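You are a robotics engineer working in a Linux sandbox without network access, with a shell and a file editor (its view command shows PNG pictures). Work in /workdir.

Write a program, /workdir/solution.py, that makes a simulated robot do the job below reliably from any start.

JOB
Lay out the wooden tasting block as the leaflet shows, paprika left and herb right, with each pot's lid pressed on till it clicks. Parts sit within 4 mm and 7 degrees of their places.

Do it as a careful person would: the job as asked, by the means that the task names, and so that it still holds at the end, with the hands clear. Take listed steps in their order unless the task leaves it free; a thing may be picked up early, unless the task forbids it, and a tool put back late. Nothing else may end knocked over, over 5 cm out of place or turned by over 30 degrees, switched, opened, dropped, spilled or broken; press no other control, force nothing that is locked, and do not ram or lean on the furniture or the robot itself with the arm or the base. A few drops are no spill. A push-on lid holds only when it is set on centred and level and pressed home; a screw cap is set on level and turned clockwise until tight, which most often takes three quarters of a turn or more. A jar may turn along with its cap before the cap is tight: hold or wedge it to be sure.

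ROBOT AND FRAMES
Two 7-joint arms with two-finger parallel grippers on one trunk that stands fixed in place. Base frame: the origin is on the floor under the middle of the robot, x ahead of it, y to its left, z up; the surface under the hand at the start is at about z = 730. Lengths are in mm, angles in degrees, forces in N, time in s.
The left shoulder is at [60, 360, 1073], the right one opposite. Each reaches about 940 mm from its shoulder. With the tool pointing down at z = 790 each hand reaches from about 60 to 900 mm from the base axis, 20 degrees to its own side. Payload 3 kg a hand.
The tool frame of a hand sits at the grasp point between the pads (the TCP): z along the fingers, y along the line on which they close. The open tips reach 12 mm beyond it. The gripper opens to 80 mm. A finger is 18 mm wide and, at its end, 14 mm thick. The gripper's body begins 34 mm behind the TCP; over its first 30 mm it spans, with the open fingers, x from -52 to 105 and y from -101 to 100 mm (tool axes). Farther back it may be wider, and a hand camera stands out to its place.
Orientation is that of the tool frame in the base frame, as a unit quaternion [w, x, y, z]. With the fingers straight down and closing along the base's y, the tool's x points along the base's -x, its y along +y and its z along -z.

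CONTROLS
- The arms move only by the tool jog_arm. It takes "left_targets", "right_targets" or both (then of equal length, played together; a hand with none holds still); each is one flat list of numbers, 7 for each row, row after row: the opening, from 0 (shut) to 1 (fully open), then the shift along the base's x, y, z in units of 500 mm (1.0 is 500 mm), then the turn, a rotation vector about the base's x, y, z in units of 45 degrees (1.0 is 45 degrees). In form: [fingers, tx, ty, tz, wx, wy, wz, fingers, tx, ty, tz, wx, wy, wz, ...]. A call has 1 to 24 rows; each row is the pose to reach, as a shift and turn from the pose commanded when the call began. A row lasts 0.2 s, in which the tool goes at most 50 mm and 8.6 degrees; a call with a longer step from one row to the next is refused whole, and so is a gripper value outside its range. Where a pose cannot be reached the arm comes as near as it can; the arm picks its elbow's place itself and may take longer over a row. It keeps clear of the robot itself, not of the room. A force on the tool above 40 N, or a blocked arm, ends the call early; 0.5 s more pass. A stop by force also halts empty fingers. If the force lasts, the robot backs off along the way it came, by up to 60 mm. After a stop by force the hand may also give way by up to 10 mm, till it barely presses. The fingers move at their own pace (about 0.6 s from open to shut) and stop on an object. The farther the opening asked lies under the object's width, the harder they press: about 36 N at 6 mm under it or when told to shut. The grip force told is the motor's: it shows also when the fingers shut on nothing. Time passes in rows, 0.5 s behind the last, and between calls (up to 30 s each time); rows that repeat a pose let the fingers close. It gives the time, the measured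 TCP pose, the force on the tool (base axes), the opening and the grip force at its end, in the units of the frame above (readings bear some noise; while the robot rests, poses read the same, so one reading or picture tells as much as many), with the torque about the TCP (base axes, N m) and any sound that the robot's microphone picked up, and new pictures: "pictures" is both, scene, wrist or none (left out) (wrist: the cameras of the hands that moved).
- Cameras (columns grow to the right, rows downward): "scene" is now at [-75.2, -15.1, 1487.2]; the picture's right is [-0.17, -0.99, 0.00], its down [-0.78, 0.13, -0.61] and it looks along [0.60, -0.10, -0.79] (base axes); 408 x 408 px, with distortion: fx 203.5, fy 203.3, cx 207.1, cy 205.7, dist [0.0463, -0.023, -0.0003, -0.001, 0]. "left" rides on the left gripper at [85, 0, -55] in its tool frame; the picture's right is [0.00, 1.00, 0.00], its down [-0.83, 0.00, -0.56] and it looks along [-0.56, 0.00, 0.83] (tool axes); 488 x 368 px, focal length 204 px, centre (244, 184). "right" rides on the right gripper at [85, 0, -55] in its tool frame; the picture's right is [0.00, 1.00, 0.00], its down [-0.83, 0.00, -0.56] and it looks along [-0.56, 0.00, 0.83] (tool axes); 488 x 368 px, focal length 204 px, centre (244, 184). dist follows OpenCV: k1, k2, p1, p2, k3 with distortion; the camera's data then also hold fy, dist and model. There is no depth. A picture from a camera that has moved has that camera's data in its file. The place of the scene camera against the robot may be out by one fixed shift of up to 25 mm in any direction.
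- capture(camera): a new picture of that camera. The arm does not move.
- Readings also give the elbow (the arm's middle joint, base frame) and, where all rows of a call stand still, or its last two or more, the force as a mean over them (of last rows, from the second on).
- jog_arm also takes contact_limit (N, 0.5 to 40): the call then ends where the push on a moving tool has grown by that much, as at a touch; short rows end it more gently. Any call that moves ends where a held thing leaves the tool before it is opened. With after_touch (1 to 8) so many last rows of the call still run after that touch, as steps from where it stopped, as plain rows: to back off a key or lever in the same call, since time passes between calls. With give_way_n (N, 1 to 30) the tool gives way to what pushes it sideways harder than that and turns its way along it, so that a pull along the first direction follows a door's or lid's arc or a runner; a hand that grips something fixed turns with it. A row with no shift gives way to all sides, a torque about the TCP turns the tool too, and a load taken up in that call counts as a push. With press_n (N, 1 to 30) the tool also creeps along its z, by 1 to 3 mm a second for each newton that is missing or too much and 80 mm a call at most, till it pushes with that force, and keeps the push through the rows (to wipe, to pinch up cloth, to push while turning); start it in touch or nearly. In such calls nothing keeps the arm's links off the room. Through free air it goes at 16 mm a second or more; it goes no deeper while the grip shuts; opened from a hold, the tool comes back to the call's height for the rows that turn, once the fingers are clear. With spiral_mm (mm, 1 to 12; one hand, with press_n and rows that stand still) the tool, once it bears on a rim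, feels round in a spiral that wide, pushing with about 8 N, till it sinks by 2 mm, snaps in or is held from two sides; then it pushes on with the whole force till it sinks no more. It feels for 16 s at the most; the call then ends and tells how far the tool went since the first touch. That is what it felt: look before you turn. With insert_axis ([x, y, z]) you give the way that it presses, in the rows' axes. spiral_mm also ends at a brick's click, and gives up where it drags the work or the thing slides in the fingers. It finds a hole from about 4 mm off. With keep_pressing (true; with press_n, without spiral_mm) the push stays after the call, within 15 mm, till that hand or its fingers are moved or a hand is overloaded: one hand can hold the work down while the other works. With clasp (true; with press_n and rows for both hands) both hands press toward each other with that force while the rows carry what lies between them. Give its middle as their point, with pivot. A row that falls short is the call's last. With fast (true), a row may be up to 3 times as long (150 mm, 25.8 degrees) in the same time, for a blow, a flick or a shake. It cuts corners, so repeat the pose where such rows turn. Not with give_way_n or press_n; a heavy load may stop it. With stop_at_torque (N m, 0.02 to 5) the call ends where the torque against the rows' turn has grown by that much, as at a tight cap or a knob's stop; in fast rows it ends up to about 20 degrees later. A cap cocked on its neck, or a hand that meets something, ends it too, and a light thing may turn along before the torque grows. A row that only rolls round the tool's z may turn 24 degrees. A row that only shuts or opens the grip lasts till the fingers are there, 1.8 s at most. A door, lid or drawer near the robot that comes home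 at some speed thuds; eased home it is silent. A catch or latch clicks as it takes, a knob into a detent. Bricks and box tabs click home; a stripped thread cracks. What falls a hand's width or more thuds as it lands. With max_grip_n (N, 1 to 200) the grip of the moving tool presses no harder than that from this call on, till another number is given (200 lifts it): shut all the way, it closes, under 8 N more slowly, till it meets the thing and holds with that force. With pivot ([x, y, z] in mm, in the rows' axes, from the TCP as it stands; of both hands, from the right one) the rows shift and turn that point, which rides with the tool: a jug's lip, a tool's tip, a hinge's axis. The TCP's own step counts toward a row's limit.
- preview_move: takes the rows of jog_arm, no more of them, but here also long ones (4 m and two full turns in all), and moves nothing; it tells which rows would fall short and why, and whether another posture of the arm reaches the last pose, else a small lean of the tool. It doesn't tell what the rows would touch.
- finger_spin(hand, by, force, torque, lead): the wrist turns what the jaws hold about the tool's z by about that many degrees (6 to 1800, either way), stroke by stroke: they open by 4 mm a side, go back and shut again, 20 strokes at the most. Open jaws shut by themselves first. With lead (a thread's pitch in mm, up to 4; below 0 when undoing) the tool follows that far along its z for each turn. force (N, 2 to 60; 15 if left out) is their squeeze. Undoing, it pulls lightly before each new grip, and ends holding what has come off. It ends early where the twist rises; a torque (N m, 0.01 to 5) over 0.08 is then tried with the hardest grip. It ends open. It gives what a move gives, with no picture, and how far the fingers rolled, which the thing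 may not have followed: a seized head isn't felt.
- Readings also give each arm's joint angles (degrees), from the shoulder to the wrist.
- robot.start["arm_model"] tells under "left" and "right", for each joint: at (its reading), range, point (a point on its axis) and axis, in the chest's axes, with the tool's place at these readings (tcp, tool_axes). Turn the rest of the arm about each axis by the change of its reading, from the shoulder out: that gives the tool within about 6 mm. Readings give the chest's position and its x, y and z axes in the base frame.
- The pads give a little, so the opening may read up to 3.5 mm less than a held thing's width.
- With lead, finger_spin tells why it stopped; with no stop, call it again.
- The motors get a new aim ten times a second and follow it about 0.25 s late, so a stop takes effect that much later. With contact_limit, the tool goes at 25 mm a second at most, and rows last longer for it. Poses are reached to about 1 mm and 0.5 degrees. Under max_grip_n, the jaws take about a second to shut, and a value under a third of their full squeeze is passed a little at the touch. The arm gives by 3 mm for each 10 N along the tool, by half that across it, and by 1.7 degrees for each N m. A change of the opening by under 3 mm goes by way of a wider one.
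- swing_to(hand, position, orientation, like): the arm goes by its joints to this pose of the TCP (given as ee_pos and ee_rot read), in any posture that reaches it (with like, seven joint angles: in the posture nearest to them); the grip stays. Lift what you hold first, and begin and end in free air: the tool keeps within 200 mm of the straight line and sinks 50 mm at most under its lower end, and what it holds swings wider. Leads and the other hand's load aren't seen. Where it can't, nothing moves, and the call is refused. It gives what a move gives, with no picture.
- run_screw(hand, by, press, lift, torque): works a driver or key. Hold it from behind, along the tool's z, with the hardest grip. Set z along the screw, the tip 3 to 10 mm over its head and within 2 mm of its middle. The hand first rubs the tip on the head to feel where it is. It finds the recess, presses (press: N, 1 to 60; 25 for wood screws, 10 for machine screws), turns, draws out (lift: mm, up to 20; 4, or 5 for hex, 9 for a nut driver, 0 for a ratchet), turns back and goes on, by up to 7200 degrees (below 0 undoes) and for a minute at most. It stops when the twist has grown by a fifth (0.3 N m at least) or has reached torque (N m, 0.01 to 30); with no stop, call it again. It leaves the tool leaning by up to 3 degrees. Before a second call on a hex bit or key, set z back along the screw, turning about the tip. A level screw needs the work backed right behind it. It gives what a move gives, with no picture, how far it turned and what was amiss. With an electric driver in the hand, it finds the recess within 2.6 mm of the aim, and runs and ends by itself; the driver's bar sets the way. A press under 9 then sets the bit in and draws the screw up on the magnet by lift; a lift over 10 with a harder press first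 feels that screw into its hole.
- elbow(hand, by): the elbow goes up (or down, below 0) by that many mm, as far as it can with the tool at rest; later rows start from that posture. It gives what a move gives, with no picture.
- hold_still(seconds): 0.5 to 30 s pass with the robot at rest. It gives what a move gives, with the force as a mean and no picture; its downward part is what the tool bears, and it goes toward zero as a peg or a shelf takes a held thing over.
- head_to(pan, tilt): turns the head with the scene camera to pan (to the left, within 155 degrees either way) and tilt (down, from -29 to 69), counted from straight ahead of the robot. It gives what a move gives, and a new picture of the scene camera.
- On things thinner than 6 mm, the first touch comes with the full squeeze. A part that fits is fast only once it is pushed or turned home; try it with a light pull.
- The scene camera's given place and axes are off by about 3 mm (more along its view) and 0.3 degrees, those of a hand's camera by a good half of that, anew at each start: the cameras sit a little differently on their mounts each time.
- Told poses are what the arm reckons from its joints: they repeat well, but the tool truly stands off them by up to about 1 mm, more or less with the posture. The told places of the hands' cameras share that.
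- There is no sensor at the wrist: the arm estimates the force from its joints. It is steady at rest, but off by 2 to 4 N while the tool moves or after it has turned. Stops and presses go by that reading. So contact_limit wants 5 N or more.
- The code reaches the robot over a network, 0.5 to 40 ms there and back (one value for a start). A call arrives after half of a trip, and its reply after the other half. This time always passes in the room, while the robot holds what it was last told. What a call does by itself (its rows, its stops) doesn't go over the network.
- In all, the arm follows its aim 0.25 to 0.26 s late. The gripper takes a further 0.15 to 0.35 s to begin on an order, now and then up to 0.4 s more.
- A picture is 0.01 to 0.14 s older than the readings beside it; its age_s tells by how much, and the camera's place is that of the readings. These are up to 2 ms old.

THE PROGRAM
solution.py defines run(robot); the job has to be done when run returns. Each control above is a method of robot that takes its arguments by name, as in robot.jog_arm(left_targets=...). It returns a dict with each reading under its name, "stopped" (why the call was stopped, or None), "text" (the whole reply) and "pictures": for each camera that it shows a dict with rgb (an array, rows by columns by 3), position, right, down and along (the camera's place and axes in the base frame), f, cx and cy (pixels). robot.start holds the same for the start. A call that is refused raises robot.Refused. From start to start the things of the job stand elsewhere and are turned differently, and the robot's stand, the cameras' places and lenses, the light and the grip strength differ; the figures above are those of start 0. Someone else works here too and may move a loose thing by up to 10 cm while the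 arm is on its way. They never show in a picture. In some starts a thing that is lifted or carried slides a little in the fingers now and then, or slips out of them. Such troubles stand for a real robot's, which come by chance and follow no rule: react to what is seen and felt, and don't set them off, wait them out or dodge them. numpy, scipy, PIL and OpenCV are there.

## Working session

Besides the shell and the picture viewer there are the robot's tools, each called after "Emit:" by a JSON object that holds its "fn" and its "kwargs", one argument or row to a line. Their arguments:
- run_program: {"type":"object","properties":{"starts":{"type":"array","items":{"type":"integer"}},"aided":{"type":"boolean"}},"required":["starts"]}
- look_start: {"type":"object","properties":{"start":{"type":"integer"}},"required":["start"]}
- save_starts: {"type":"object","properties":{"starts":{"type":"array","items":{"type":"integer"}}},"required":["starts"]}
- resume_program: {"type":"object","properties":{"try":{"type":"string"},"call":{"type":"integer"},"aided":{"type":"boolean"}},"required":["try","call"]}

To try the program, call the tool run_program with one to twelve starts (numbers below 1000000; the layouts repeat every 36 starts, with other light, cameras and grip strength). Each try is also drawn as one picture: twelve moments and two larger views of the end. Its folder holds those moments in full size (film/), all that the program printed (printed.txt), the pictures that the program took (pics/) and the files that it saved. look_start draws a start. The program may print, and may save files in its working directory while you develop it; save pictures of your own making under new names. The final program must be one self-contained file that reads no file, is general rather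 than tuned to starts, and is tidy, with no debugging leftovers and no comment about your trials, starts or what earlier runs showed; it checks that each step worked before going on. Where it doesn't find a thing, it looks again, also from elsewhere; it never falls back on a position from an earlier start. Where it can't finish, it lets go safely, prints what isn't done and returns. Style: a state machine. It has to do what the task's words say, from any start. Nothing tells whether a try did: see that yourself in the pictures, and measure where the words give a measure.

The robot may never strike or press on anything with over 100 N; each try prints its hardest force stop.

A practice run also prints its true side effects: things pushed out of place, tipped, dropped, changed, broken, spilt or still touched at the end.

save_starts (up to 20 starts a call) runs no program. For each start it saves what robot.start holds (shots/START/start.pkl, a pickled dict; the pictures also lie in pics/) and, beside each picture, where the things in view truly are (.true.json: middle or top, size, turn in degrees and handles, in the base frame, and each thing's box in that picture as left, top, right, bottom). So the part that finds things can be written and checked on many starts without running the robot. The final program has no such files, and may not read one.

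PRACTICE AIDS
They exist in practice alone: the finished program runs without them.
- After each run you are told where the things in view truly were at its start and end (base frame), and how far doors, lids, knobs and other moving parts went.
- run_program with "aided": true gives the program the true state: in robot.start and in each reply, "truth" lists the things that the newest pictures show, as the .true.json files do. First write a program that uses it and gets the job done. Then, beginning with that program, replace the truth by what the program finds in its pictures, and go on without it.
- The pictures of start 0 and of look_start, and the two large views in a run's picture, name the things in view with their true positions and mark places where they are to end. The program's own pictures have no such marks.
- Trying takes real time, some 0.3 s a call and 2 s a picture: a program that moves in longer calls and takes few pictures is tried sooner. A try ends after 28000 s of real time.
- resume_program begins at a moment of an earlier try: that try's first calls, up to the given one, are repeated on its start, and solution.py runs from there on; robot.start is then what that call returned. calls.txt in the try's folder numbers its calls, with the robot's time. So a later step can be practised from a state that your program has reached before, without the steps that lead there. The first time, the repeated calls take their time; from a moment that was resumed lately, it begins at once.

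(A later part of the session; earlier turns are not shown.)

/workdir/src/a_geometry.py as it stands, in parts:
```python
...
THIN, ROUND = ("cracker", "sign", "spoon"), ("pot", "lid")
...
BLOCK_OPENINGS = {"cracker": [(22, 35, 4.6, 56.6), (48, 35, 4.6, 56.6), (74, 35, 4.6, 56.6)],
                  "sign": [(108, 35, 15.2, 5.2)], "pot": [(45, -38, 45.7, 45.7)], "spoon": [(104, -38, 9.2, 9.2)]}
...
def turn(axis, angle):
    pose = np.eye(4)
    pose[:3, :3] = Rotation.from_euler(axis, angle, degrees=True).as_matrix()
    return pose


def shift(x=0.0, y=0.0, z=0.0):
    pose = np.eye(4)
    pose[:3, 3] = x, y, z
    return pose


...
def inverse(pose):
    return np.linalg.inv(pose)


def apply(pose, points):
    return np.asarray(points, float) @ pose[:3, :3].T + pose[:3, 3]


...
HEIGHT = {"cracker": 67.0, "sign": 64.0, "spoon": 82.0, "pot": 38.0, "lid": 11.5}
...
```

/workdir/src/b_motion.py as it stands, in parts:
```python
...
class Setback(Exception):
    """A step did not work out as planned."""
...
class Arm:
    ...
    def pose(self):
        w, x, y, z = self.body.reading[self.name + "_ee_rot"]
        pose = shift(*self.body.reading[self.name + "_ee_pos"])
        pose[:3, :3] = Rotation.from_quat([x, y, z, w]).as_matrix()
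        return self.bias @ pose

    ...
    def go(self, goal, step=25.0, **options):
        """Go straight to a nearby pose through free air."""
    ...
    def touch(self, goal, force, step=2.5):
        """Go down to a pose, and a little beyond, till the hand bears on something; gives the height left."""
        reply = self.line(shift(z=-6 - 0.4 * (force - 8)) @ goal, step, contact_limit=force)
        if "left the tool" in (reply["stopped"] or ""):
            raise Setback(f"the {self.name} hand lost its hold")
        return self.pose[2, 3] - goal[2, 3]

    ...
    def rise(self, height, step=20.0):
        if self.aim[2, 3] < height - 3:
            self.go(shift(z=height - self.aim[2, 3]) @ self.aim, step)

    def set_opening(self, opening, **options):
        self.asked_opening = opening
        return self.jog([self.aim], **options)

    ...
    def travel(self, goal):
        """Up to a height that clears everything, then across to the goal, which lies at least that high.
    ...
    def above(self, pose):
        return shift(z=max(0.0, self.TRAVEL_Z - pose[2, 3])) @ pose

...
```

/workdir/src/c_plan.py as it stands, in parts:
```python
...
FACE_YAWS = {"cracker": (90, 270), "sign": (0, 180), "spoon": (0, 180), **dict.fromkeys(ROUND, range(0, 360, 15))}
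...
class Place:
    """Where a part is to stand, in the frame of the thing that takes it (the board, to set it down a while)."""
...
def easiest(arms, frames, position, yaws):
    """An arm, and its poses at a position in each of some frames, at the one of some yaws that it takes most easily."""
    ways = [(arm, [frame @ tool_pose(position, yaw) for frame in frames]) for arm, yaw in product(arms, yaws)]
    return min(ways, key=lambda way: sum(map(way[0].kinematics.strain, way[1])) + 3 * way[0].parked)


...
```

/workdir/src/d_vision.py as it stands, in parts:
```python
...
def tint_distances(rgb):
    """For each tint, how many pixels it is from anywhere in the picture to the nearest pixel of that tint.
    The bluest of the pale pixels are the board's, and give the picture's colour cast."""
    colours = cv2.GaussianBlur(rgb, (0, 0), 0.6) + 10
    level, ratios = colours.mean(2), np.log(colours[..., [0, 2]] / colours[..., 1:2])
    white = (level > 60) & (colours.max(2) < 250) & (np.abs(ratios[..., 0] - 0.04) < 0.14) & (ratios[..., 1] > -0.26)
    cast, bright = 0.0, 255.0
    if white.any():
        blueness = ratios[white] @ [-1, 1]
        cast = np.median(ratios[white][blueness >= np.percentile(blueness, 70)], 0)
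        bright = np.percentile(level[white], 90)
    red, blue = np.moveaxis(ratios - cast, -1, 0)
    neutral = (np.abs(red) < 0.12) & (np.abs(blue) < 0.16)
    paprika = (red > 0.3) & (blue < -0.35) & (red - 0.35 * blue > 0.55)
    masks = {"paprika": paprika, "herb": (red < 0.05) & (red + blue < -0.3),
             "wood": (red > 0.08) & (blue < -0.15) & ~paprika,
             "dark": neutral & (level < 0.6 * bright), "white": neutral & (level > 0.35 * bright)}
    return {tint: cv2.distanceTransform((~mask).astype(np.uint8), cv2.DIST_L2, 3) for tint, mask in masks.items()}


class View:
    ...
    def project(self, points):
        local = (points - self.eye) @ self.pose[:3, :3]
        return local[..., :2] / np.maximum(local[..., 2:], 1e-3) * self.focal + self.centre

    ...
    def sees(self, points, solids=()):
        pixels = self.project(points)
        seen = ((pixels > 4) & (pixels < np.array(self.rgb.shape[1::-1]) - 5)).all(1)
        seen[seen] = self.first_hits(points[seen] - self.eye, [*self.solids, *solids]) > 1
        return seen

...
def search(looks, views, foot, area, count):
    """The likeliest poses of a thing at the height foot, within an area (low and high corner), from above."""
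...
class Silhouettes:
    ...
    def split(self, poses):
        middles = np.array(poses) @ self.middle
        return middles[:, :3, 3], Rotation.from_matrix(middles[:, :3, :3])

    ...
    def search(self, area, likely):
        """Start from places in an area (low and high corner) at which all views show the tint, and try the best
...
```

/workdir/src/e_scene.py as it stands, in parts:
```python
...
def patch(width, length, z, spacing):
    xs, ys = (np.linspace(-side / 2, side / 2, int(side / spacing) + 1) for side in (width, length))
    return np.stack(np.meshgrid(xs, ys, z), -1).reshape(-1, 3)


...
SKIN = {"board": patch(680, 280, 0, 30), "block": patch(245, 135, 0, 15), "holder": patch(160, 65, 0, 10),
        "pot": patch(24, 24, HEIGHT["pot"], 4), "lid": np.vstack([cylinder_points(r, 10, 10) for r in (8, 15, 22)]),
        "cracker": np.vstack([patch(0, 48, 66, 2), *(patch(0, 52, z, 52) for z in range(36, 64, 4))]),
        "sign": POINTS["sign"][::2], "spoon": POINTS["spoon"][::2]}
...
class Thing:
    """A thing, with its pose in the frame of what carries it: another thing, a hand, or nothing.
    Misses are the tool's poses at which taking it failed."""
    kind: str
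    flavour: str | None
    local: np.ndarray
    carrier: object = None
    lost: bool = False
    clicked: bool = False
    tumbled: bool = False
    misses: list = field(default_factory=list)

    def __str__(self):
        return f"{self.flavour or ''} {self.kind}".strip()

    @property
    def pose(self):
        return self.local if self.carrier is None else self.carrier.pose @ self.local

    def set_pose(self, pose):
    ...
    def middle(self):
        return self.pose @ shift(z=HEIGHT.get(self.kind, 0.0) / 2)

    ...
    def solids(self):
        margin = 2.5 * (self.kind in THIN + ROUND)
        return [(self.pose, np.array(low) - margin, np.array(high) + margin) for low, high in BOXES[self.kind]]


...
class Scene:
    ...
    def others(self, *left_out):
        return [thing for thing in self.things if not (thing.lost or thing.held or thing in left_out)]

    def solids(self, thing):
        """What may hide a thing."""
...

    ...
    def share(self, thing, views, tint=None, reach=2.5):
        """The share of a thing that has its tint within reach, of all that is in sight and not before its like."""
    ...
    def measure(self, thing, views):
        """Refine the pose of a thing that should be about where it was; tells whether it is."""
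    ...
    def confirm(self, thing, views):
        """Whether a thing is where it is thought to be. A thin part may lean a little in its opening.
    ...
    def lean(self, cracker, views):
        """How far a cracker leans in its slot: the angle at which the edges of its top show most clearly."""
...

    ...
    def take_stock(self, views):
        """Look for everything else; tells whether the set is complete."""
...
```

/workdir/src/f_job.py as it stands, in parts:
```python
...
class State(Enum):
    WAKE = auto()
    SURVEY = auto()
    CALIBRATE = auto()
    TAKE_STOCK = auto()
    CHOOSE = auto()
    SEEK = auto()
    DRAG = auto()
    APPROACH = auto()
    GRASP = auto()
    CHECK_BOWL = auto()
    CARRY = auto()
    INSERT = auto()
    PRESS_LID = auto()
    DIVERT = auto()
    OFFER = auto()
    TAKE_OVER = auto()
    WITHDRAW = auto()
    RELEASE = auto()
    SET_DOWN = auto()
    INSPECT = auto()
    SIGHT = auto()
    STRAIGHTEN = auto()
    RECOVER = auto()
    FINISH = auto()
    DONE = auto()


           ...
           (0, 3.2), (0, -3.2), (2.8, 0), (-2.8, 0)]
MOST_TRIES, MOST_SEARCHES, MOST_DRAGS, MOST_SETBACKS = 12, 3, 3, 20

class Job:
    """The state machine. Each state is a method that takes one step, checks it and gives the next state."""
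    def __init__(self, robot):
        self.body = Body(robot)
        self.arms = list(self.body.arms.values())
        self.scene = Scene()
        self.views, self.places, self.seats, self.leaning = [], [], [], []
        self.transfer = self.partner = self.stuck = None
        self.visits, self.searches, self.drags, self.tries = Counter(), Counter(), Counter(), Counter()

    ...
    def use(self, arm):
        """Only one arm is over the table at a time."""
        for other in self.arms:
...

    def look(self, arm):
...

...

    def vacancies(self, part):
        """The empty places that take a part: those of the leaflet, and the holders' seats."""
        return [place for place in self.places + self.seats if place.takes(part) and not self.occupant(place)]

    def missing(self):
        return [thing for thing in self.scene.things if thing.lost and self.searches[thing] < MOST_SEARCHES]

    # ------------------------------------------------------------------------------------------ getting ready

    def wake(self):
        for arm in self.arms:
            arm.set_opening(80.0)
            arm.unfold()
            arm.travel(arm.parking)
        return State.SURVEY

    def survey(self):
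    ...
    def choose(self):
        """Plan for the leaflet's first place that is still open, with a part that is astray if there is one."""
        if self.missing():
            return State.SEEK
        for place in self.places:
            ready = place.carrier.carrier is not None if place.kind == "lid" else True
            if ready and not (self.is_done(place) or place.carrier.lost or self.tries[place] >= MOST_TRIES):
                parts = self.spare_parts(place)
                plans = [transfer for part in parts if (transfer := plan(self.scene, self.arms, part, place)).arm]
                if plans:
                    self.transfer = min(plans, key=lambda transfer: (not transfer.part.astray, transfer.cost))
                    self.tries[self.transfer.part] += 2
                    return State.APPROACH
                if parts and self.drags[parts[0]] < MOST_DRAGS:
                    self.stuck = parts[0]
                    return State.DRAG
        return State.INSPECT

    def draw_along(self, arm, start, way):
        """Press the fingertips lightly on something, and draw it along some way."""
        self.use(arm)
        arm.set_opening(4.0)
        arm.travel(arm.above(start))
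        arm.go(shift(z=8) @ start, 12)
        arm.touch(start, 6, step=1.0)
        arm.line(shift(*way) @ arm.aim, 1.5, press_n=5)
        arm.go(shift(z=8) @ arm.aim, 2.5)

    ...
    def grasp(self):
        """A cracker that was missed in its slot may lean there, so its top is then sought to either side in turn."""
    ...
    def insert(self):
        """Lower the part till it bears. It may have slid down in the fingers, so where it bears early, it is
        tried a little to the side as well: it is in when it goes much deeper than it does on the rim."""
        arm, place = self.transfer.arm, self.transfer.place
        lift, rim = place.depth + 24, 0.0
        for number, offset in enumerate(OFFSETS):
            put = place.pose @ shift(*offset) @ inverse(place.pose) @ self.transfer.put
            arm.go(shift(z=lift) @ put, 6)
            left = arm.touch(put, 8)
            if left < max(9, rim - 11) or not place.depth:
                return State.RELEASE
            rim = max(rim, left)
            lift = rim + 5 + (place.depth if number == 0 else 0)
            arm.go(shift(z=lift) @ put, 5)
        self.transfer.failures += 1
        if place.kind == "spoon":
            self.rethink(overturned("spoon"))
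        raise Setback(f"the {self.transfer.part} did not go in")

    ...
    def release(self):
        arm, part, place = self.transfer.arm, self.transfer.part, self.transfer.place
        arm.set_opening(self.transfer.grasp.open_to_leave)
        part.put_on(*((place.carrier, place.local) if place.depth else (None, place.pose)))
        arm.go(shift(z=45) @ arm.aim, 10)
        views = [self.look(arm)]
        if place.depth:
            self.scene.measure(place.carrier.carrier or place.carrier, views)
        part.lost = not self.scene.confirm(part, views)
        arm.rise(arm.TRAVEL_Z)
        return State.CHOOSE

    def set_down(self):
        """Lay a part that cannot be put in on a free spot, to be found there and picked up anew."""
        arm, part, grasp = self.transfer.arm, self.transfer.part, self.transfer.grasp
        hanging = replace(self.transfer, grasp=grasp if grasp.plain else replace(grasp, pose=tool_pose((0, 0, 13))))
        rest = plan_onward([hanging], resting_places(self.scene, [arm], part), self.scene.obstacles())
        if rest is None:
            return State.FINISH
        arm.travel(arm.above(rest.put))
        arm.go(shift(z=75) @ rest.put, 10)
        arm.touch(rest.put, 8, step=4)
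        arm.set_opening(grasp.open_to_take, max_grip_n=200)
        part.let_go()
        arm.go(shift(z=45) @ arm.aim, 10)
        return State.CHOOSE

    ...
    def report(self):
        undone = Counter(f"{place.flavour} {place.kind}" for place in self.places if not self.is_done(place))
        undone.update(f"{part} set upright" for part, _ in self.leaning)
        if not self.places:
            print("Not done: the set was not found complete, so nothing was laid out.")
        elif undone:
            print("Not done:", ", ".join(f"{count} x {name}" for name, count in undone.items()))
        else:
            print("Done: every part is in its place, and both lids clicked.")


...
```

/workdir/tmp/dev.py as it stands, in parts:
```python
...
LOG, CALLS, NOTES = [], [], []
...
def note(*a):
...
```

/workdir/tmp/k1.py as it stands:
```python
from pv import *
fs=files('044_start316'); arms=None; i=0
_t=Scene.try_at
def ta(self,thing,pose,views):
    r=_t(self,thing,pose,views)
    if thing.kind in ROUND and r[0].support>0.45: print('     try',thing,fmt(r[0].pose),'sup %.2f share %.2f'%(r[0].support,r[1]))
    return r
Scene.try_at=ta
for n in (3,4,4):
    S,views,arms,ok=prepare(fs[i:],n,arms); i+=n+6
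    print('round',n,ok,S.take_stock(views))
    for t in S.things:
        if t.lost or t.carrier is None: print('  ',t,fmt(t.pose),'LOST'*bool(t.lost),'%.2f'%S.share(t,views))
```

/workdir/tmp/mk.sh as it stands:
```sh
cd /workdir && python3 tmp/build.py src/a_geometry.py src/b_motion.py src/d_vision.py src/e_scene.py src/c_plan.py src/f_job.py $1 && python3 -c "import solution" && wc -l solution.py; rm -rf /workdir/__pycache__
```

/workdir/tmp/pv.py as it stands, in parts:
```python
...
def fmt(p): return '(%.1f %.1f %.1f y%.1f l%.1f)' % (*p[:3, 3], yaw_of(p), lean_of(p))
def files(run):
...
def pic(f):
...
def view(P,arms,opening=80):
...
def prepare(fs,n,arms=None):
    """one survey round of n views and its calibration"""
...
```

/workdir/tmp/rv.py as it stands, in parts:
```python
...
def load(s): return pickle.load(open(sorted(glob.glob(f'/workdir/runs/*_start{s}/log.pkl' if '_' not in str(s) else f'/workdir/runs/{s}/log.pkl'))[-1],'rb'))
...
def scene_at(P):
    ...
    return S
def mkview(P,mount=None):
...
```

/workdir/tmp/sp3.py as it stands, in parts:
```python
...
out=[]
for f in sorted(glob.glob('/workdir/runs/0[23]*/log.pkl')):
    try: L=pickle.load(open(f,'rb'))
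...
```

View /workdir/tmp/v.png

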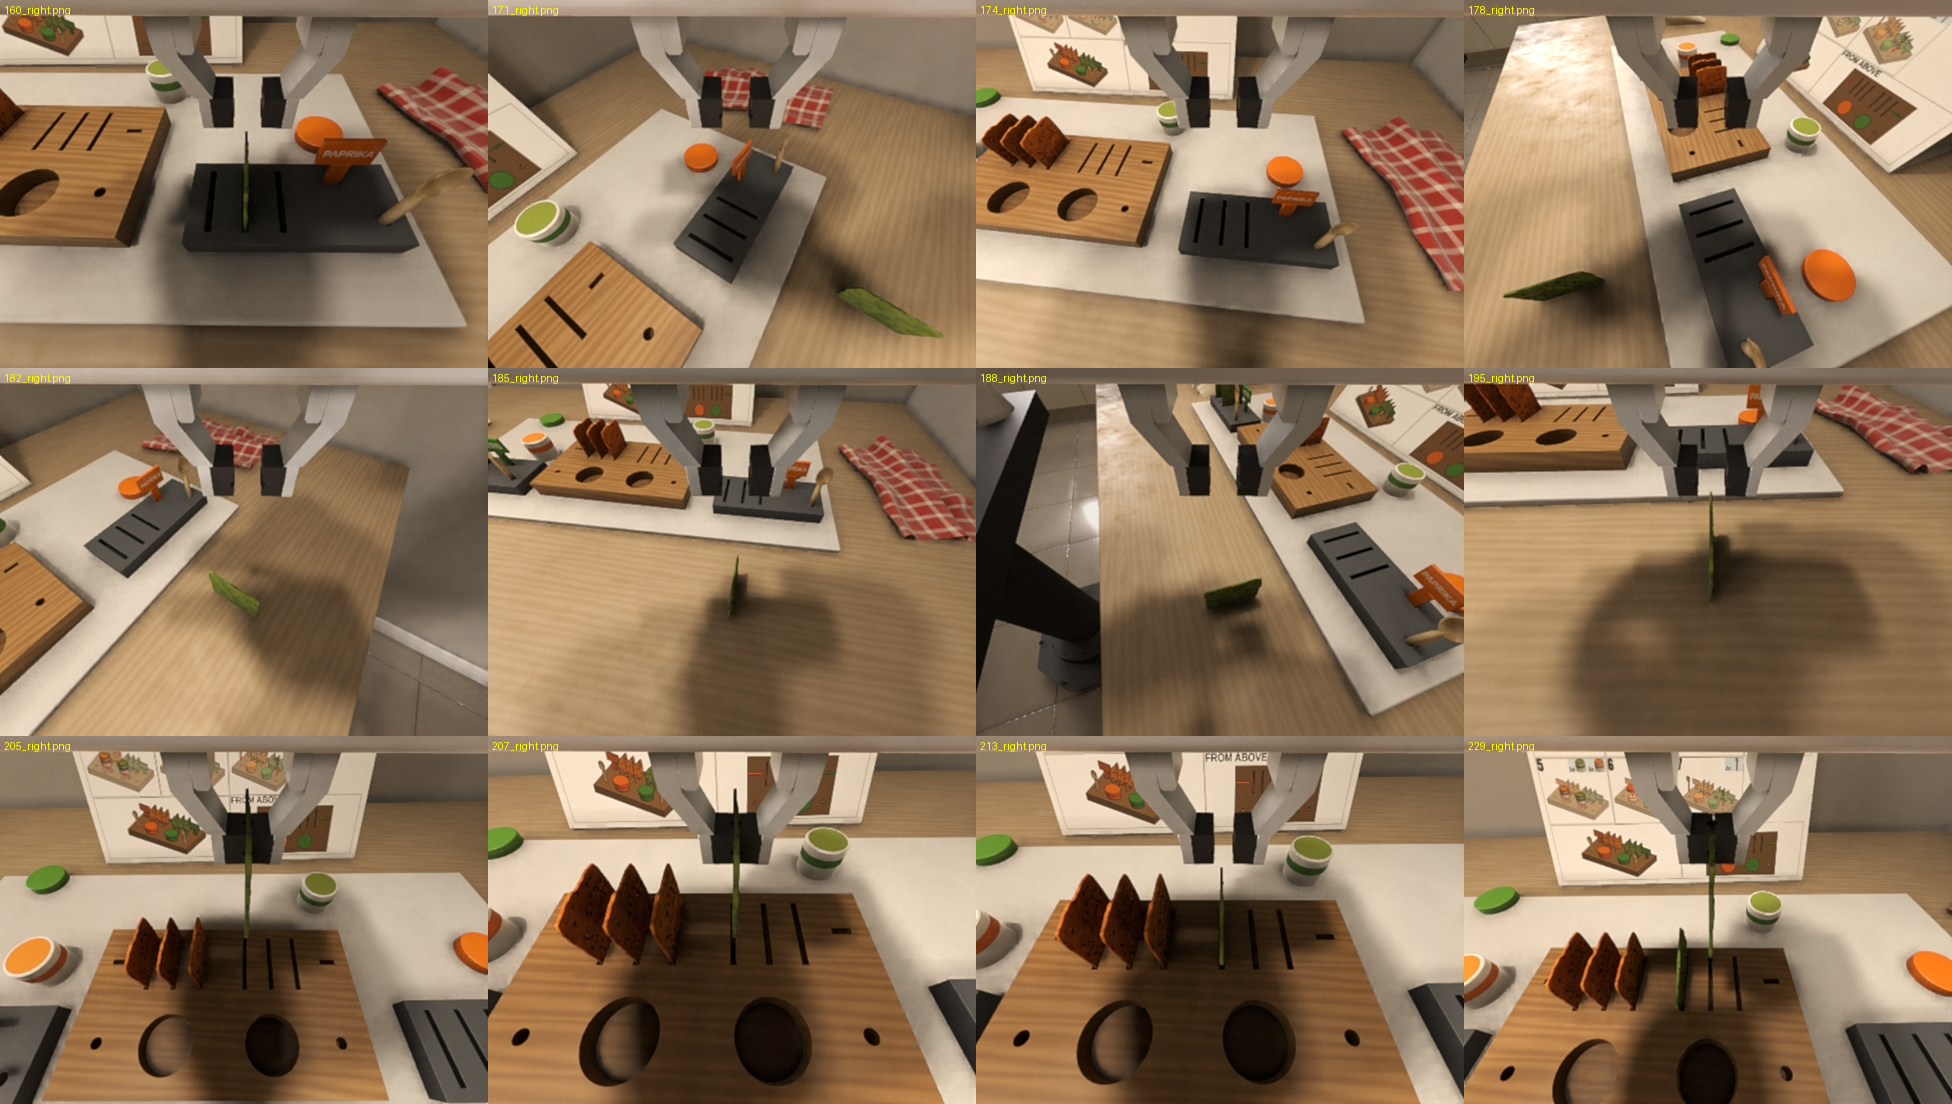

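```bash
cd /workdir; python3 - <<'E'
import glob,re,collections,numpy as np
D=collections.defaultdict(list)
for f in sorted(glob.glob('runs/0[234]*/notes.txt')):
    st=None; last=None
    for l in open(f):
        m=re.match(r'\s*[\d.]+ #\d+ ([A-Z_]+) (.*?) ?pic',l)
        if m:
            if st and st[0]=='INSERT' and m.group(1)=='RELEASE' and last is not None: D[st[1].split()[-1]].append((last,f[5:-10]))
            st=m.groups(); last=None
        m=re.search(r'touch 8 left (-?[\d.]+)',l)
        if m: last=float(m.group(1))
for k,v in D.items():
    a=np.array([x for x,_ in v]); print(k,len(a),np.percentile(a,[1,10,50,90,95,99]).round(1),'>2:',(a>2).mean().round(3))
    print('   ',sorted([x for x in v if x[0]>2])[-14:])
E
ls runs/*/log.pkl | wc -l; du -sh runs; df -h /workdir | tail -1
```

```text
CRACKER 649 [-3.1 -0.3  0.1  0.6  0.8  6.4] >2: 0.031
    [(4.9, '020_start239'), (5.4, '020_start238'), (5.7, '023_start249'), (6.1, '030_start288'), (6.1, '034_start230'), (6.2, '023_start248'), (6.3, '020_start238'), (6.5, '035_start250'), (8.0, '040_start228'), (8.7, '020_start237'), (11.7, '023_start243'), (12.2, '038_start217'), (13.8, '030_start317'), (20.7, '040_start229')]
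SIGN 215 [-6.  -1.3  0.1  0.5  0.7  1.5] >2: 0.005
    [(10.1, '027_start262')]
POT 232 [-0.5 -0.2  0.2  0.8  1.1  5. ] >2: 0.039
    [(2.1, '020_start243'), (2.1, '034_start230'), (3.5, '028_start268'), (3.9, '028_start272'), (4.3, '023_start248'), (4.5, '023_start245'), (5.2, '031_start283'), (6.5, '020_start239'), (7.8, '031_start282')]
SPOON 206 [-5.7 -3.6  0.1  0.8  2.4  4.8] >2: 0.058
    [(2.2, '034_start250'), (2.4, '020_start239'), (2.4, '034_start227'), (2.5, '028_start272'), (2.6, '025_start4'), (2.7, '026_start250'), (2.8, '023_start250'), (3.5, '028_start275'), (4.7, '034_start230'), (4.8, '035_start250'), (5.4, '028_start270'), (5.9, '031_start283')]
LID 31 [-1.3 -0.5  0.   2.6  3.4  4.5] >2: 0.161
    [(2.5, '020_start238'), (2.6, '020_start242'), (3.3, '020_start241'), (3.5, '040_start225'), (5.0, '023_start245')]
172
13G	runs
/dev/vda        252G   15G   67G  19% /
```

```bash
cd /workdir; cat > tmp/k3.py <<'E'
import sys; sys.path[:0]=['/workdir/tmp']
from rv import *
import collections
def feats(rgb):
    colours = cv2.GaussianBlur(rgb, (0, 0), 0.6) + 10
    level, ratios = colours.mean(2), np.log(colours[..., [0, 2]] / colours[..., 1:2])
    white = (level > 60) & (colours.max(2) < 250) & (np.abs(ratios[..., 0] - 0.04) < 0.14) & (ratios[..., 1] > -0.26)
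    cast=0.0
    if white.any():
        blueness = ratios[white] @ [-1, 1]
        cast = np.median(ratios[white][blueness >= np.percentile(blueness, 70)], 0)
    return np.dstack([ratios-cast,colours-10])
out=collections.defaultdict(list)
seen={}
for f in sorted(glob.glob('/workdir/runs/0[23]*/log.pkl')): seen[f.split('start')[1].split('/')[0]]=seen.get(f.split('start')[1].split('/')[0],f)
for s,f in seen.items():
    try: L=pickle.load(open(f,'rb'))
    except Exception as e: continue
    for P in [P for P in L if P.get('things') and len(P['things'])>10 and len(P['things'][0])==6][:45:3]:
        S=scene_at(P); v=mkview(P); F=feats(v.rgb)
        for t in S.others():
            if t.kind in('sign','spoon','holder'): continue
            if t.kind=='pot' and any(o.carrier is t for o in S.things): continue
            pts=apply(t.pose,SKIN[t.kind]); key=str(t)
            if t.kind=='board': pts=apply(t.pose,patch(600,100,-10,30)+[0,-260,0]); key='table'
            ok=v.sees(pts,S.solids(t))
            if ok.sum()>=10:
                px=v.project(pts[ok]).round().astype(int); out[key].append((s,F[px[:,1],px[:,0]]))
pickle.dump(dict(out),open('/workdir/tmp/cols.pkl','wb'))
for k,v in out.items():
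    a=np.vstack([x for _,x in v]); print(k,len(v),'red',np.percentile(a[:,0],[.1,1,5,50,95,99,99.9]),'blue',np.percentile(a[:,1],[.1,1,5,50,95,99,99.9]),'clip %.2f'%(a[:,2]>250).mean())
E
cd tmp; time python3 k3.py
```

```text
block 1003 red [0.09 0.14 0.18 0.26 0.34 0.43 0.57] blue [-0.79 -0.63 -0.48 -0.38 -0.2  -0.12 -0.04] clip 0.00
paprika cracker 1727 red [-0.01  0.01  0.1   0.48  0.67  0.77  0.91] blue [-1.2  -1.02 -0.84 -0.52 -0.05 -0.    0.02] clip 0.00
herb cracker 1237 red [-0.29 -0.16 -0.13 -0.07  0.1   0.23  0.57] blue [-1.05 -0.87 -0.74 -0.5  -0.09 -0.01  0.02] clip 0.00
paprika lid 446 red [0.19 0.37 0.5  0.6  0.66 0.68 0.72] blue [-1.35 -1.27 -1.21 -1.03 -0.69 -0.53 -0.14] clip 0.05
herb pot 454 red [-0.13 -0.12 -0.12 -0.1  -0.07 -0.04 -0.01] blue [-0.85 -0.83 -0.81 -0.77 -0.55 -0.31 -0.12] clip 0.00
herb lid 419 red [-0.46 -0.45 -0.44 -0.39 -0.29 -0.21 -0.06] blue [-0.99 -0.93 -0.91 -0.81 -0.59 -0.42 -0.21] clip 0.00
paprika pot 437 red [0.1  0.18 0.27 0.41 0.49 0.53 0.56] blue [-1.04 -1.01 -0.99 -0.91 -0.58 -0.31 -0.13] clip 0.17
table 626 red [-0.07  0.04  0.08  0.12  0.16  0.18  0.21] blue [-0.31 -0.27 -0.24 -0.2  -0.12 -0.05  0.05] clip 0.01
real	1m16.557s
user	1m12.652s
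sys	0m2.592s
```

```bash
cd /workdir/tmp; cat > k4.py <<'E'
import pickle,numpy as np,collections
np.set_printoptions(precision=2,suppress=True,linewidth=170)
out=pickle.load(open('cols.pkl','rb'))
old=lambda r,b:(r>0.3)&(b<-0.35)&(r-0.35*b>0.55)
masks={'old':old}
for r0,b0 in ((0.06,-0.55),(0.06,-0.6),(0.06,-0.65),(0.1,-0.6)):
    masks[f'new{r0},{b0}']=lambda r,b,r0=r0,b0=b0: old(r,b)|(r>r0)&(b<b0)
for k in ('paprika pot','block','herb cracker','herb pot','herb lid','table'):
    print(k)
    for n,m in masks.items():
        sh=np.array([m(a[:,0],a[:,1]).mean() for s,a in out[k]])
        per=collections.defaultdict(list)
        for (s,a),x in zip(out[k],sh): per[s].append(x)
        pm=np.array([np.mean(v) for v in per.values()])
        print('  %-14s'%n,'pics',np.percentile(sh,[0,1,5,10,50,90,99,100]),' starts',np.percentile(pm,[0,5,50,95,100]))
print('low dips')
for s,a in out['paprika pot']:
    if old(a[:,0],a[:,1]).mean()<0.4: print(s,np.median(a,0),end=' | ')
E
python3 k4.py
```

```text
paprika pot
  old            pics [0.   0.   0.17 0.8  0.96 1.   1.   1.  ]  starts [0.12 0.62 0.95 0.99 1.  ]
  new0.06,-0.55  pics [0.21 0.66 0.86 0.91 0.96 1.   1.   1.  ]  starts [0.69 0.88 0.97 0.99 1.  ]
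  new0.06,-0.6   pics [0.21 0.63 0.86 0.89 0.96 1.   1.   1.  ]  starts [0.69 0.87 0.96 0.99 1.  ]
  new0.06,-0.65  pics [0.11 0.62 0.85 0.89 0.96 1.   1.   1.  ]  starts [0.69 0.84 0.96 0.99 1.  ]
  new0.1,-0.6    pics [0.21 0.63 0.86 0.89 0.96 1.   1.   1.  ]  starts [0.69 0.87 0.96 0.99 1.  ]
block
  old            pics [0.   0.   0.   0.   0.02 0.06 0.11 0.25]  starts [0.01 0.01 0.03 0.04 0.08]
  new0.06,-0.55  pics [0.   0.   0.   0.   0.02 0.07 0.12 0.25]  starts [0.01 0.01 0.03 0.05 0.08]
  new0.06,-0.6   pics [0.   0.   0.   0.   0.02 0.06 0.12 0.25]  starts [0.01 0.01 0.03 0.04 0.08]
  new0.06,-0.65  pics [0.   0.   0.   0.   0.02 0.06 0.11 0.25]  starts [0.01 0.01 0.03 0.04 0.08]
  new0.1,-0.6    pics [0.   0.   0.   0.   0.02 0.06 0.12 0.25]  starts [0.01 0.01 0.03 0.04 0.08]
herb cracker
  old            pics [0.   0.   0.   0.   0.   0.   0.1  0.59]  starts [0.   0.   0.   0.02 0.13]
  new0.06,-0.55  pics [0.   0.   0.   0.   0.   0.08 0.3  0.75]  starts [0.   0.   0.02 0.05 0.14]
  new0.06,-0.6   pics [0.   0.   0.   0.   0.   0.05 0.26 0.59]  starts [0.   0.   0.01 0.04 0.14]
  new0.06,-0.65  pics [0.   0.   0.   0.   0.   0.03 0.24 0.59]  starts [0.   0.   0.01 0.04 0.13]
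  new0.1,-0.6    pics [0.   0.   0.   0.   0.   0.03 0.24 0.59]  starts [0.   0.   0.01 0.04 0.13]
herb pot
  old            pics [0. 0. 0. 0. 0. 0. 0. 0.]  starts [0. 0. 0. 0. 0.]
  new0.06,-0.55  pics [0. 0. 0. 0. 0. 0. 0. 0.]  starts [0. 0. 0. 0. 0.]
  new0.06,-0.6   pics [0. 0. 0. 0. 0. 0. 0. 0.]  starts [0. 0. 0. 0. 0.]
  new0.06,-0.65  pics [0. 0. 0. 0. 0. 0. 0. 0.]  starts [0. 0. 0. 0. 0.]
  new0.1,-0.6    pics [0. 0. 0. 0. 0. 0. 0. 0.]  starts [0. 0. 0. 0. 0.]
herb lid
  old            pics [0. 0. 0. 0. 0. 0. 0. 0.]  starts [0. 0. 0. 0. 0.]
  new0.06,-0.55  pics [0. 0. 0. 0. 0. 0. 0. 0.]  starts [0. 0. 0. 0. 0.]
  new0.06,-0.6   pics [0. 0. 0. 0. 0. 0. 0. 0.]  starts [0. 0. 0. 0. 0.]
  new0.06,-0.65  pics [0. 0. 0. 0. 0. 0. 0. 0.]  starts [0. 0. 0. 0. 0.]
  new0.1,-0.6    pics [0. 0. 0. 0. 0. 0. 0. 0.]  starts [0. 0. 0. 0. 0.]
table
  old            pics [0. 0. 0. 0. 0. 0. 0. 0.]  starts [0. 0. 0. 0. 0.]
  new0.06,-0.55  pics [0. 0. 0. 0. 0. 0. 0. 0.]  starts [0. 0. 0. 0. 0.]
  new0.06,-0.6   pics [0. 0. 0. 0. 0. 0. 0. 0.]  starts [0. 0. 0. 0. 0.]
  new0.06,-0.65  pics [0. 0. 0. 0. 0. 0. 0. 0.]  starts [0. 0. 0. 0. 0.]
  new0.1,-0.6    pics [0. 0. 0. 0. 0. 0. 0. 0.]  starts [0. 0. 0. 0. 0.]
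low dips
4 [  0.28  -0.9  254.83 174.33  57.53] | 234 [  0.26  -0.97 254.47 173.74  53.91] | 256 [  0.29  -0.86 254.39 179.48  64.67] | 257 [  0.35  -0.45 221.74 146.08  79.97] | 264 [  0.25  -0.93 254.11 187.5   61.18] | 267 [  0.32  -0.52 247.02 167.7   86.11] | 275 [  0.29  -0.81 253.31 172.62  66.38] | 278 [  0.25  -0.73 254.45 188.52  80.93] | 278 [  0.28  -0.74 251.63 181.06  76.64] | 278 [  0.27  -0.74 244.81 175.76  74.81] | 278 [  0.26  -0.73 254.44 184.85  79.65] | 278 [  0.27  -0.73 248.53 178.83  76.48] | 278 [  0.26  -0.72 254.14 186.48  80.97] | 278 [  0.28  -0.75 238.81 169.35  70.48] | 280 [  0.29  -0.91 254.67 181.42  60.72] | 280 [  0.21  -0.48 250.64 178.81  96.75] | 281 [  0.25  -0.9  254.1  175.05  56.88] | 285 [  0.26  -0.88 253.7  183.73  64.76] | 285 [  0.21  -0.75 254.26 193.45  77.14] | 285 [  0.26  -0.74 254.19 183.    74.68] | 313 [  0.28  -0.96 254.2  172.72  52.31] | 221 [  0.16  -0.81 254.64 193.43  68.4 ] | 221 [  0.23  -0.78 252.34 186.89  71.17] | 221 [  0.15  -0.75 250.75 202.73  81.17] | 221 [  0.24  -0.78 251.55 184.82  71.17] | 221 [  0.28  -0.81 253.95 174.26  63.63] | 
```

```bash
cd /workdir; grep -h -A4 "STRAIGHTEN" runs/0[34]*/notes.txt | grep touch | awk '{print $6}' | sort -n | tr '\n' ' '; echo; tail -110 runs/044_start312/calls.txt | awk '{printf "%s ", substr($4,1,3)}'; echo; cat > tmp/k5.py <<'E'
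import sys; sys.path[:0]=['/workdir/tmp']
from rv import *
rows=[]
for f in sorted(glob.glob('/workdir/runs/0[34]*/log.pkl')):
    L=pickle.load(open(f,'rb'))
    for P in L[-40:]:
        T=P.get('truth') or []
        B=[x for x in T if 'block' in x['name']]
        if not B or not P['tag'].startswith('sight'): continue
        b=B[0]
        if not rows: print(b)
        S=scene_at(P); W=S.block.pose.copy(); W[:2,3]=b['centre'][:2]
        for x in T:
            if 'cracker' in x['name']:
                l=apply(inverse(W),x['centre']); off=min((abs(abs(l[0])-c) for c in (22,48,74)))
                if off<6 and abs(l[1]-35)<5: rows.append((round(off,1),round(min(x['tilt'],180-x['tilt']),1),round(x['centre'][2],1)))
rows=np.array(sorted(set(rows))); 
for lo,hi in ((0,1),(1,2),(2,3),(3,4),(4,5),(5,6),(6,7),(7,10)):
    r=rows[(rows[:,1]>=lo)&(rows[:,1]<hi)]
    if len(r): print('tilt',lo,hi,len(r),'offset',np.percentile(r[:,0],[0,50,100]),'z',np.percentile(r[:,2],[0,50,100]))
E
cd tmp; python3 k5.py
cat > k6.py <<'E'
from pv import *
fs=files('044_start312'); S,views,arms,ok=prepare(fs,3); S.take_stock(views); S.things=[S.block,S.board]
cr=[Thing('cracker',p.flavour,p.local,S.block) for p in [Place('cracker',f,S.block,shift(s*x,y,-18)) for f,s in (('paprika',-1),('herb',1)) for x,y,*_ in BLOCK_OPENINGS['cracker']]]
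S.things+=cr
n=len(fs)
for back in (24,18,12,6):
  for k in (0,1):
    vs=[view(pic(f),arms,10) for f in fs[n-back+3*k:n-back+3*k+3]]
    print(back,[f.split('/')[-1] for f in fs[n-back+3*k:n-back+3*k+3]],S.measure(S.block,vs),fmt(S.block.pose),[float(S.lean(c,vs)) for c in cr[3*k:3*k+3]])
E
python3 k6.py
```

```text
-0.1 -0.1 -0.1 -0.0 -0.0 -0.0 -0.0 -0.0 -0.0 -0.0 -0.0 -0.0 -0.0 -0.0 -0.0 -0.0 -0.0 -0.0 -0.0 -0.0 0.1 0.1 0.1 0.1 0.1 0.1 0.1 0.1 0.1 0.1 0.1 0.1 0.1 0.2 0.2 0.2 0.2 0.2 0.2 0.2 0.2 0.2 0.2 0.2 0.2 0.2 0.2 0.2 0.2 0.2 0.2 0.2 0.2 0.2 0.2 0.3 0.3 0.3 0.3 0.3 0.3 0.3 0.3 0.3 0.4 0.4 0.4 0.4 0.4 0.4 0.5 0.5 0.5 0.5 0.5 0.6 0.6 0.6 0.6 0.7 0.8 
swi hol cap swi hol cap swi hol cap swi hol cap jog swi hol jog jog jog jog jog swi hol cap swi hol cap swi hol cap swi hol cap swi hol cap swi hol cap jog swi hol jog jog jog jog jog jog swi hol jog jog jog jog jog jog swi hol jog jog jog jog jog swi hol cap swi hol cap swi hol cap swi hol cap swi hol cap swi hol cap jog swi hol jog jog jog jog jog jog swi hol cap swi hol cap swi hol cap swi hol cap swi hol cap swi hol cap swi swi hol 
{'name': 'tasting block', 'centre': [541.0, -113.0, 752.0], 'size': [260.0, 150.0, 24.0], 'yaw': 72.0, 'tilt': 0, 'foot_top_z': [740.0, 764.0]}
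tilt 0 1 19 offset [0.  0.9 1.9] z [779. 779. 779.]
tilt 3 4 9 offset [1.1 2.1 2.6] z [780. 780. 780.]
tilt 4 5 13 offset [1.5 2.  2.5] z [779. 780. 780.]
tilt 5 6 4 offset [1.8  2.65 3.1 ] z [779. 779. 779.]
tilt 6 7 8 offset [2.8  3.45 3.8 ] z [779. 779. 779.]
tilt 7 10 12 offset [2.2  3.05 3.6 ] z [779. 779. 779.]
24 ['454_right.png', '457_right.png', '460_right.png'] True (556.7 -153.8 764.0 y5.4 l0.0) [0.5, 4.0, 4.5]
24 ['463_right.png', '466_right.png', '469_right.png'] True (556.6 -154.4 764.0 y5.4 l0.0) [1.0, 3.0, 3.0]
18 ['481_right.png', '484_right.png', '487_right.png'] True (556.9 -153.8 764.0 y5.4 l0.0) [-6.5, -4.5, -1.0]
18 ['490_right.png', '493_right.png', '496_right.png'] True (556.5 -154.4 764.0 y5.3 l0.0) [-5.5, -3.5, -4.0]
12 ['525_right.png', '528_right.png', '531_right.png'] True (556.9 -153.9 764.0 y5.4 l0.0) [1.0, -1.0, -1.0]
12 ['534_right.png', '537_right.png', '540_right.png'] True (556.5 -154.3 764.0 y5.3 l0.0) [-5.5, -3.5, 3.0]
6 ['552_right.png', '555_right.png', '559_right.png'] True (556.8 -153.9 764.0 y5.4 l0.0) [1.0, -1.0, -1.0]
6 ['562_right.png', '565_right.png', '568_right.png'] True (556.6 -154.5 764.0 y5.3 l0.0) [2.0, -3.5, 3.0]
```

```bash
cd /workdir; cp -r src tmp/src_v7; python3 - <<'E'
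def sub(p,*pairs):
    s=open(p).read()
    for a,b in pairs:
        assert s.count(a)==1,(p,a,s.count(a))
        s=s.replace(a,b)
    open(p,'w').write(s)
sub('src/d_vision.py',
('''    The bluest of the pale pixels are the board's, and give the picture's colour cast."""''',
 '''    The bluest of the pale pixels are the board's, and give the picture's colour cast. In strong light
    paprika turns yellow, but keeps less blue than wood has."""'''),
('''    paprika = (red > 0.3) & (blue < -0.35) & (red - 0.35 * blue > 0.55)
''','''    paprika = (red > 0.3) & (blue < -0.35) & (red - 0.35 * blue > 0.55) | (red > 0.05) & (blue < -0.6)
'''))
sub('src/e_scene.py',
('''    tumbled: bool = False
''','''    tumbled: bool = False
    jammed: bool = False
'''))
sub('src/f_job.py',
('''    RELEASE = auto()
''','''    RELEASE = auto()
    PUSH_HOME = auto()
'''),
('''    def draw_along(self, arm, start, way):
        """Press the fingertips lightly on something, and draw it along some way."""
        self.use(arm)
        arm.set_opening(4.0)
        arm.travel(arm.above(start))
        arm.go(shift(z=8) @ start, 12)
        arm.touch(start, 6, step=1.0)
''','''    def feel(self, arm, pose, height):
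        """Bring the nearly shut fingertips down on something from a height; gives the height left."""
        self.use(arm)
        arm.set_opening(4.0)
        arm.travel(arm.above(pose))
        arm.go(shift(z=height) @ pose, 12)
        return arm.touch(pose, 6, step=1.0)

    def draw_along(self, arm, start, way):
        """Press the fingertips lightly on something, and draw it along some way."""
        self.feel(arm, start, 8)
'''),
('''            if left < max(9, rim - 11) or not place.depth:
                return State.RELEASE
''','''            if left < max(9, rim - 11) or not place.depth:
                part.jammed = part.kind in THIN and (part.tumbled or abs(left) > 2)
                return State.RELEASE
'''),
('''        tried a little to the side as well: it is in when it goes much deeper than it does on the rim."""
        arm, place = self.transfer.arm, self.transfer.place
''','''        tried a little to the side as well: it is in when it goes much deeper than it does on the rim.
        A thin part that has tumbled, or bears at an odd height, counts as jammed till its top has been felt."""
        arm, part, place = self.transfer.arm, self.transfer.part, self.transfer.place
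'''),
('''        raise Setback(f"the {self.transfer.part} did not go in")''','''        raise Setback(f"the {part} did not go in")'''),
('''        part.lost = not self.scene.confirm(part, views)
        arm.rise(arm.TRAVEL_Z)
        return State.CHOOSE
''','''        part.lost = not self.scene.confirm(part, views)
        arm.rise(arm.TRAVEL_Z)
        return State.CHOOSE

    def push_home(self):
        """Press on the top of a part that may stand askew in its opening, harder and harder till it is down."""
        part = self.jammed()[0]
        self.pushes[part] += 1
        arm, (top,) = easiest(self.arms, [part.pose], (0, 0, HEIGHT[part.kind] + 12),
                              [yaw + 90 for yaw in FACE_YAWS[part.kind]])
        left = self.feel(arm, top, 20)
        for force in (10, 15):
            if left > 1.5:
                left = arm.touch(top, force, step=1.0)
        part.jammed, part.lost = left > 1.5, left < -3
        arm.go(shift(z=10) @ arm.aim, 2.5)
        return State.CHOOSE
'''),
('''    # ------------------------------------------------------------------------------------------ getting ready
''','''    def jammed(self):
        return [part for part in map(self.occupant, self.places)
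                if part and part.jammed and self.pushes[part] < MOST_PUSHES]

    # ------------------------------------------------------------------------------------------ getting ready
'''),
('''        if self.missing():
            return State.SEEK
        for place in self.places:''','''        if self.missing():
            return State.SEEK
        if self.jammed():
            return State.PUSH_HOME
        for place in self.places:'''),
('''MOST_TRIES, MOST_SEARCHES, MOST_DRAGS, MOST_SETBACKS = 12, 3, 3, 20''','''MOST_TRIES, MOST_SEARCHES, MOST_DRAGS, MOST_PUSHES, MOST_SETBACKS = 12, 3, 3, 3, 20'''),
('''        self.visits, self.searches, self.drags, self.tries = Counter(), Counter(), Counter(), Counter()''',
 '''        self.visits, self.searches, self.drags, self.pushes, self.tries = (Counter() for _ in range(5))'''),
('''        undone.update(f"{part} set upright" for part, _ in self.leaning)
        if not self.places:
            print("Not done: the set was not found complete, so nothing was laid out.")
''','''        undone.update(f"{part} set upright" for part, _ in self.leaning)
        undone.update(f"{part} pushed home" for part in map(self.occupant, self.places) if part and part.jammed)
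        if not self.places:
            unseen = ", ".join(str(thing) for thing in self.scene.things if thing.lost) or "a complete set"
            print(f"Not done: nothing was laid out, since this was not found: {unseen}.")
'''))
E
cd tmp; python3 k1.py | grep -v "try.*lid"; cat drop.py | head -40; cat mkdrop.sh
```

```text
     try paprika pot (785.3 36.2 740.0 y0.0 l0.0) sup 0.72 share 0.96
     try paprika pot (825.7 -333.1 740.0 y0.0 l0.0) sup 0.68 share 0.00
     try herb pot (825.7 -333.1 740.0 y0.0 l0.0) sup 0.68 share 1.00
round 3 True True
   block (604.0 -119.9 764.0 y-169.9 l0.0)  0.99
   board (745.1 -160.8 740.0 y-89.9 l0.0)  1.00
   holder (671.2 -412.1 760.0 y-89.9 l0.0)  1.00
   holder (670.9 90.3 760.0 y-89.6 l0.0)  0.86
   paprika lid (766.7 -510.2 740.0 y0.0 l0.0)  1.00
   herb lid (848.6 115.2 741.6 y-0.0 l3.1)  1.00
   paprika pot (785.3 36.2 740.0 y0.0 l0.0)  0.96
   herb pot (825.7 -333.1 740.0 y0.0 l0.0)  1.00
     try paprika pot (825.7 -333.6 740.0 y0.0 l0.0) sup 0.76 share 0.00
     try paprika pot (785.3 35.3 740.0 y0.0 l0.0) sup 0.74 share 0.97
     try herb pot (825.7 -333.6 740.0 y0.0 l0.0) sup 0.76 share 1.00
round 4 True True
   block (604.2 -119.9 764.0 y-169.9 l0.0)  1.00
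   board (745.3 -160.1 740.0 y-90.0 l0.0)  0.99
   holder (671.8 -412.2 760.0 y-90.1 l0.0)  1.00
   holder (671.3 91.7 760.0 y-89.7 l0.0)  0.92
   paprika lid (766.8 -509.4 740.0 y0.0 l0.0)  1.00
   herb lid (850.3 115.1 740.0 y0.0 l0.0)  1.00
   paprika pot (785.3 35.3 740.0 y0.0 l0.0)  0.97
   herb pot (825.7 -333.6 740.0 y0.0 l0.0)  1.00
     try paprika pot (784.7 35.1 740.0 y0.0 l0.0) sup 0.67 share 0.91
     try paprika pot (824.9 -333.2 740.0 y0.0 l0.0) sup 0.65 share 0.00
     try herb pot (824.9 -333.2 740.0 y0.0 l0.0) sup 0.65 share 1.00
round 4 True True
   block (604.0 -119.9 764.0 y-169.9 l0.0)  0.99
   board (745.2 -160.3 740.0 y-90.0 l0.0)  1.00
   holder (670.5 -412.3 760.0 y-89.9 l0.0)  0.91
   holder (670.5 88.8 760.0 y-89.7 l0.0)  0.65
   paprika lid (766.0 -509.8 740.0 y0.0 l0.0)  1.00
   herb lid (848.3 115.2 743.0 y0.0 l3.1)  1.00
   paprika pot (784.7 35.1 740.0 y0.0 l0.0)  0.91
   herb pot (824.9 -333.2 740.0 y0.0 l0.0)  1.00
import pickle, time, traceback
LOG, CALLS, NOTES = [], [], []
CUR = {'state': '', 'job': None}
def note(*a):
    j = CUR['job']
    NOTES.append('%6.1f #%d ' % (j.body.reading['time_s'], len(CALLS)) + ' '.join(str(x) for x in a))
def fmt(p):
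    return '(%.1f %.1f %.1f y%.1f l%.1f)' % (*p[:3, 3], yaw_of(p), lean_of(p))
class Proxy:
    def __init__(s, r): s._r = r; s.start = r.start; s.Refused = r.Refused
    def __getattr__(s, n):
        f = getattr(s._r, n)
        def g(**k):
            r = f(**k); CALLS.append((n, k, {a: b for a, b in r.items() if a not in ('pictures', 'truth')}))
            if n == 'capture':
                P = dict(r['pictures'][k['camera']]); j = CUR['job']
                P['tag'] = CUR['state']; P['truth'] = r.get('truth'); P['t'] = j.body.reading['time_s']; P['call'] = len(CALLS)
                if k['camera'] != 'scene':
                    arm = j.body.arms[k['camera']]
                    P['ee'] = arm.pose[:3, 3]; P['R'] = arm.pose[:3, :3]; P['opening'] = arm.opening; P['hand'] = arm.name; P['mount'] = arm.mount; P['bias'] = arm.bias
                    P['things'] = [(t.kind, t.flavour, t.pose, t.lost, t.held, j.scene.things.index(t.carrier) if t.carrier in j.scene.things else None) for t in j.scene.things]
                LOG.append(P)
            if r.get('heard'): note('  HEARD', r['heard'])
            if r.get('stopped') and 'as much as was asked' not in r['stopped']: note('  STOPPED', r['stopped'])
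            return r
        return g
def _wrap_state(name):
    f = getattr(Job, name)
    def g(self):
        t = self.transfer
        CUR['state'] = name + (' %s' % t.part if t and t.part and name not in ('choose', 'inspect', 'seek', 'finish', 'sight', 'straighten', 'drag') else '')
        note(CUR['state'].upper(), 'pic', len(LOG))
        try: r = f(self)
        except Setback as e:
            note('  SETBACK', e); raise
        if name in ('choose', 'divert') and r.name in ('APPROACH', 'CARRY'):
            t = self.transfer
            note('  plan', t.part, t.arm.name, 'cost %.0f' % t.cost, 'tilt %.0f' % tool_angles(t.take)[1], 'from', fmt(t.part.pose), 'to', t.place.carrier, fmt(t.place.pose), 'spin %.0f' % t.spin, '' if t.grasp.plain else 'PINCH w%.0f at %s' % (t.grasp.width, t.grasp.pose[:3, 3].round()))
        if name == 'take_over':
            t = self.transfer; note('  taken', t.arm.name, t.grasp.plain, t.grasp.pose[:3, 3].round(), 'op', t.arm.opening, self.partner.arm.opening, 'F', self.body.reading[t.arm.name + '_wrist_force'])
# usage: mkdrop.sh "EVERY, KINDS"
cd /workdir; cat tmp/dev.py > tmp/drop.py; grep -v '^EVERY' tmp/dropfix.py >> tmp/drop.py; echo "EVERY, KINDS = $1" >> tmp/drop.py; sh tmp/mk.sh tmp/drop.py
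```

```bash
cd /workdir; cat > tmp/k7.py <<'E'
import os; os.environ['OMP_NUM_THREADS']=os.environ['OPENBLAS_NUM_THREADS']='1'
import pv; from pv import *
cv2.setNumThreads(1)
G={'bright':[1.22]*3,'dark':[0.65]*3,'warm':[1.12,1.06,0.98],'cool':[0.94,1.0,1.08]}
_p=pv.pic
runs=sorted(r.split('/')[-1] for r in glob.glob('/workdir/runs/04[34]_*'))[::-1]
for name in sys.argv[1:]:
    def pp(f):
        P=_p(f); P['rgb']=(P['rgb']*np.array(G[name])).clip(0,255).astype(np.uint8); return P
    pv.pic=pp
    for r in runs:
        S,views,arms,ok=prepare(files(r),3)
        st=ok and S.take_stock(views)
        low=[(str(t),round(float(S.share(t,views)),2)) for t in S.things if not t.lost and S.share(t,views)<0.55]
        print(name,r,ok,st,[str(t) for t in S.things if t.lost],low,flush=True)
E
(cd tmp; nohup python3 k7.py bright warm dark cool > o1.txt 2>&1 &)
cat tmp/dev.py > tmp/askew.py; cat >> tmp/askew.py <<'E'
_ins = Job.insert
_n = Counter()
def _askew(self):
    t = self.transfer; k = t.part.kind
    if k in THIN and t.place.depth and not _n[t.part]:
        _n[t.part] += 1; _n[k] += 1
        ang = {'cracker': (10, -10, 13, -13, 8, -16), 'sign': (6, -8), 'spoon': (6, -7)}[k][(_n[k] - 1) % (6 if k == 'cracker' else 2)]
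        axis = 'x' if k == 'cracker' or k == 'spoon' and ang < 0 else 'y'
        t.grasp = replace(t.grasp, pose=shift(z=7) @ turn(axis, ang) @ shift(z=-7) @ t.grasp.pose)
        t.part.tumbled = True
        note('  ASKEW', ang)
    return _ins(self)
Job.insert = _askew
_ph = Job.push_home
def _ph2(self):
    part = self.jammed()[0]
    def tr(): return [(x['centre'], x['tilt']) for x in LOG[-1].get('truth') or [] if part.kind in x['name'] and np.linalg.norm(x['centre'] - part.middle[:3, 3]) < 14]
    note('  before', part.middle[:3, 3].round(), tr())
    r = _ph(self)
    arm = min(self.arms, key=lambda a: a.parked); arm.rise(arm.TRAVEL_Z); self.look(arm)
    note('  after', tr(), part.jammed, part.lost)
    return r
Job.push_home = _ph2
E
sh tmp/mk.sh tmp/askew.py
```

```text
2226 solution.py
```

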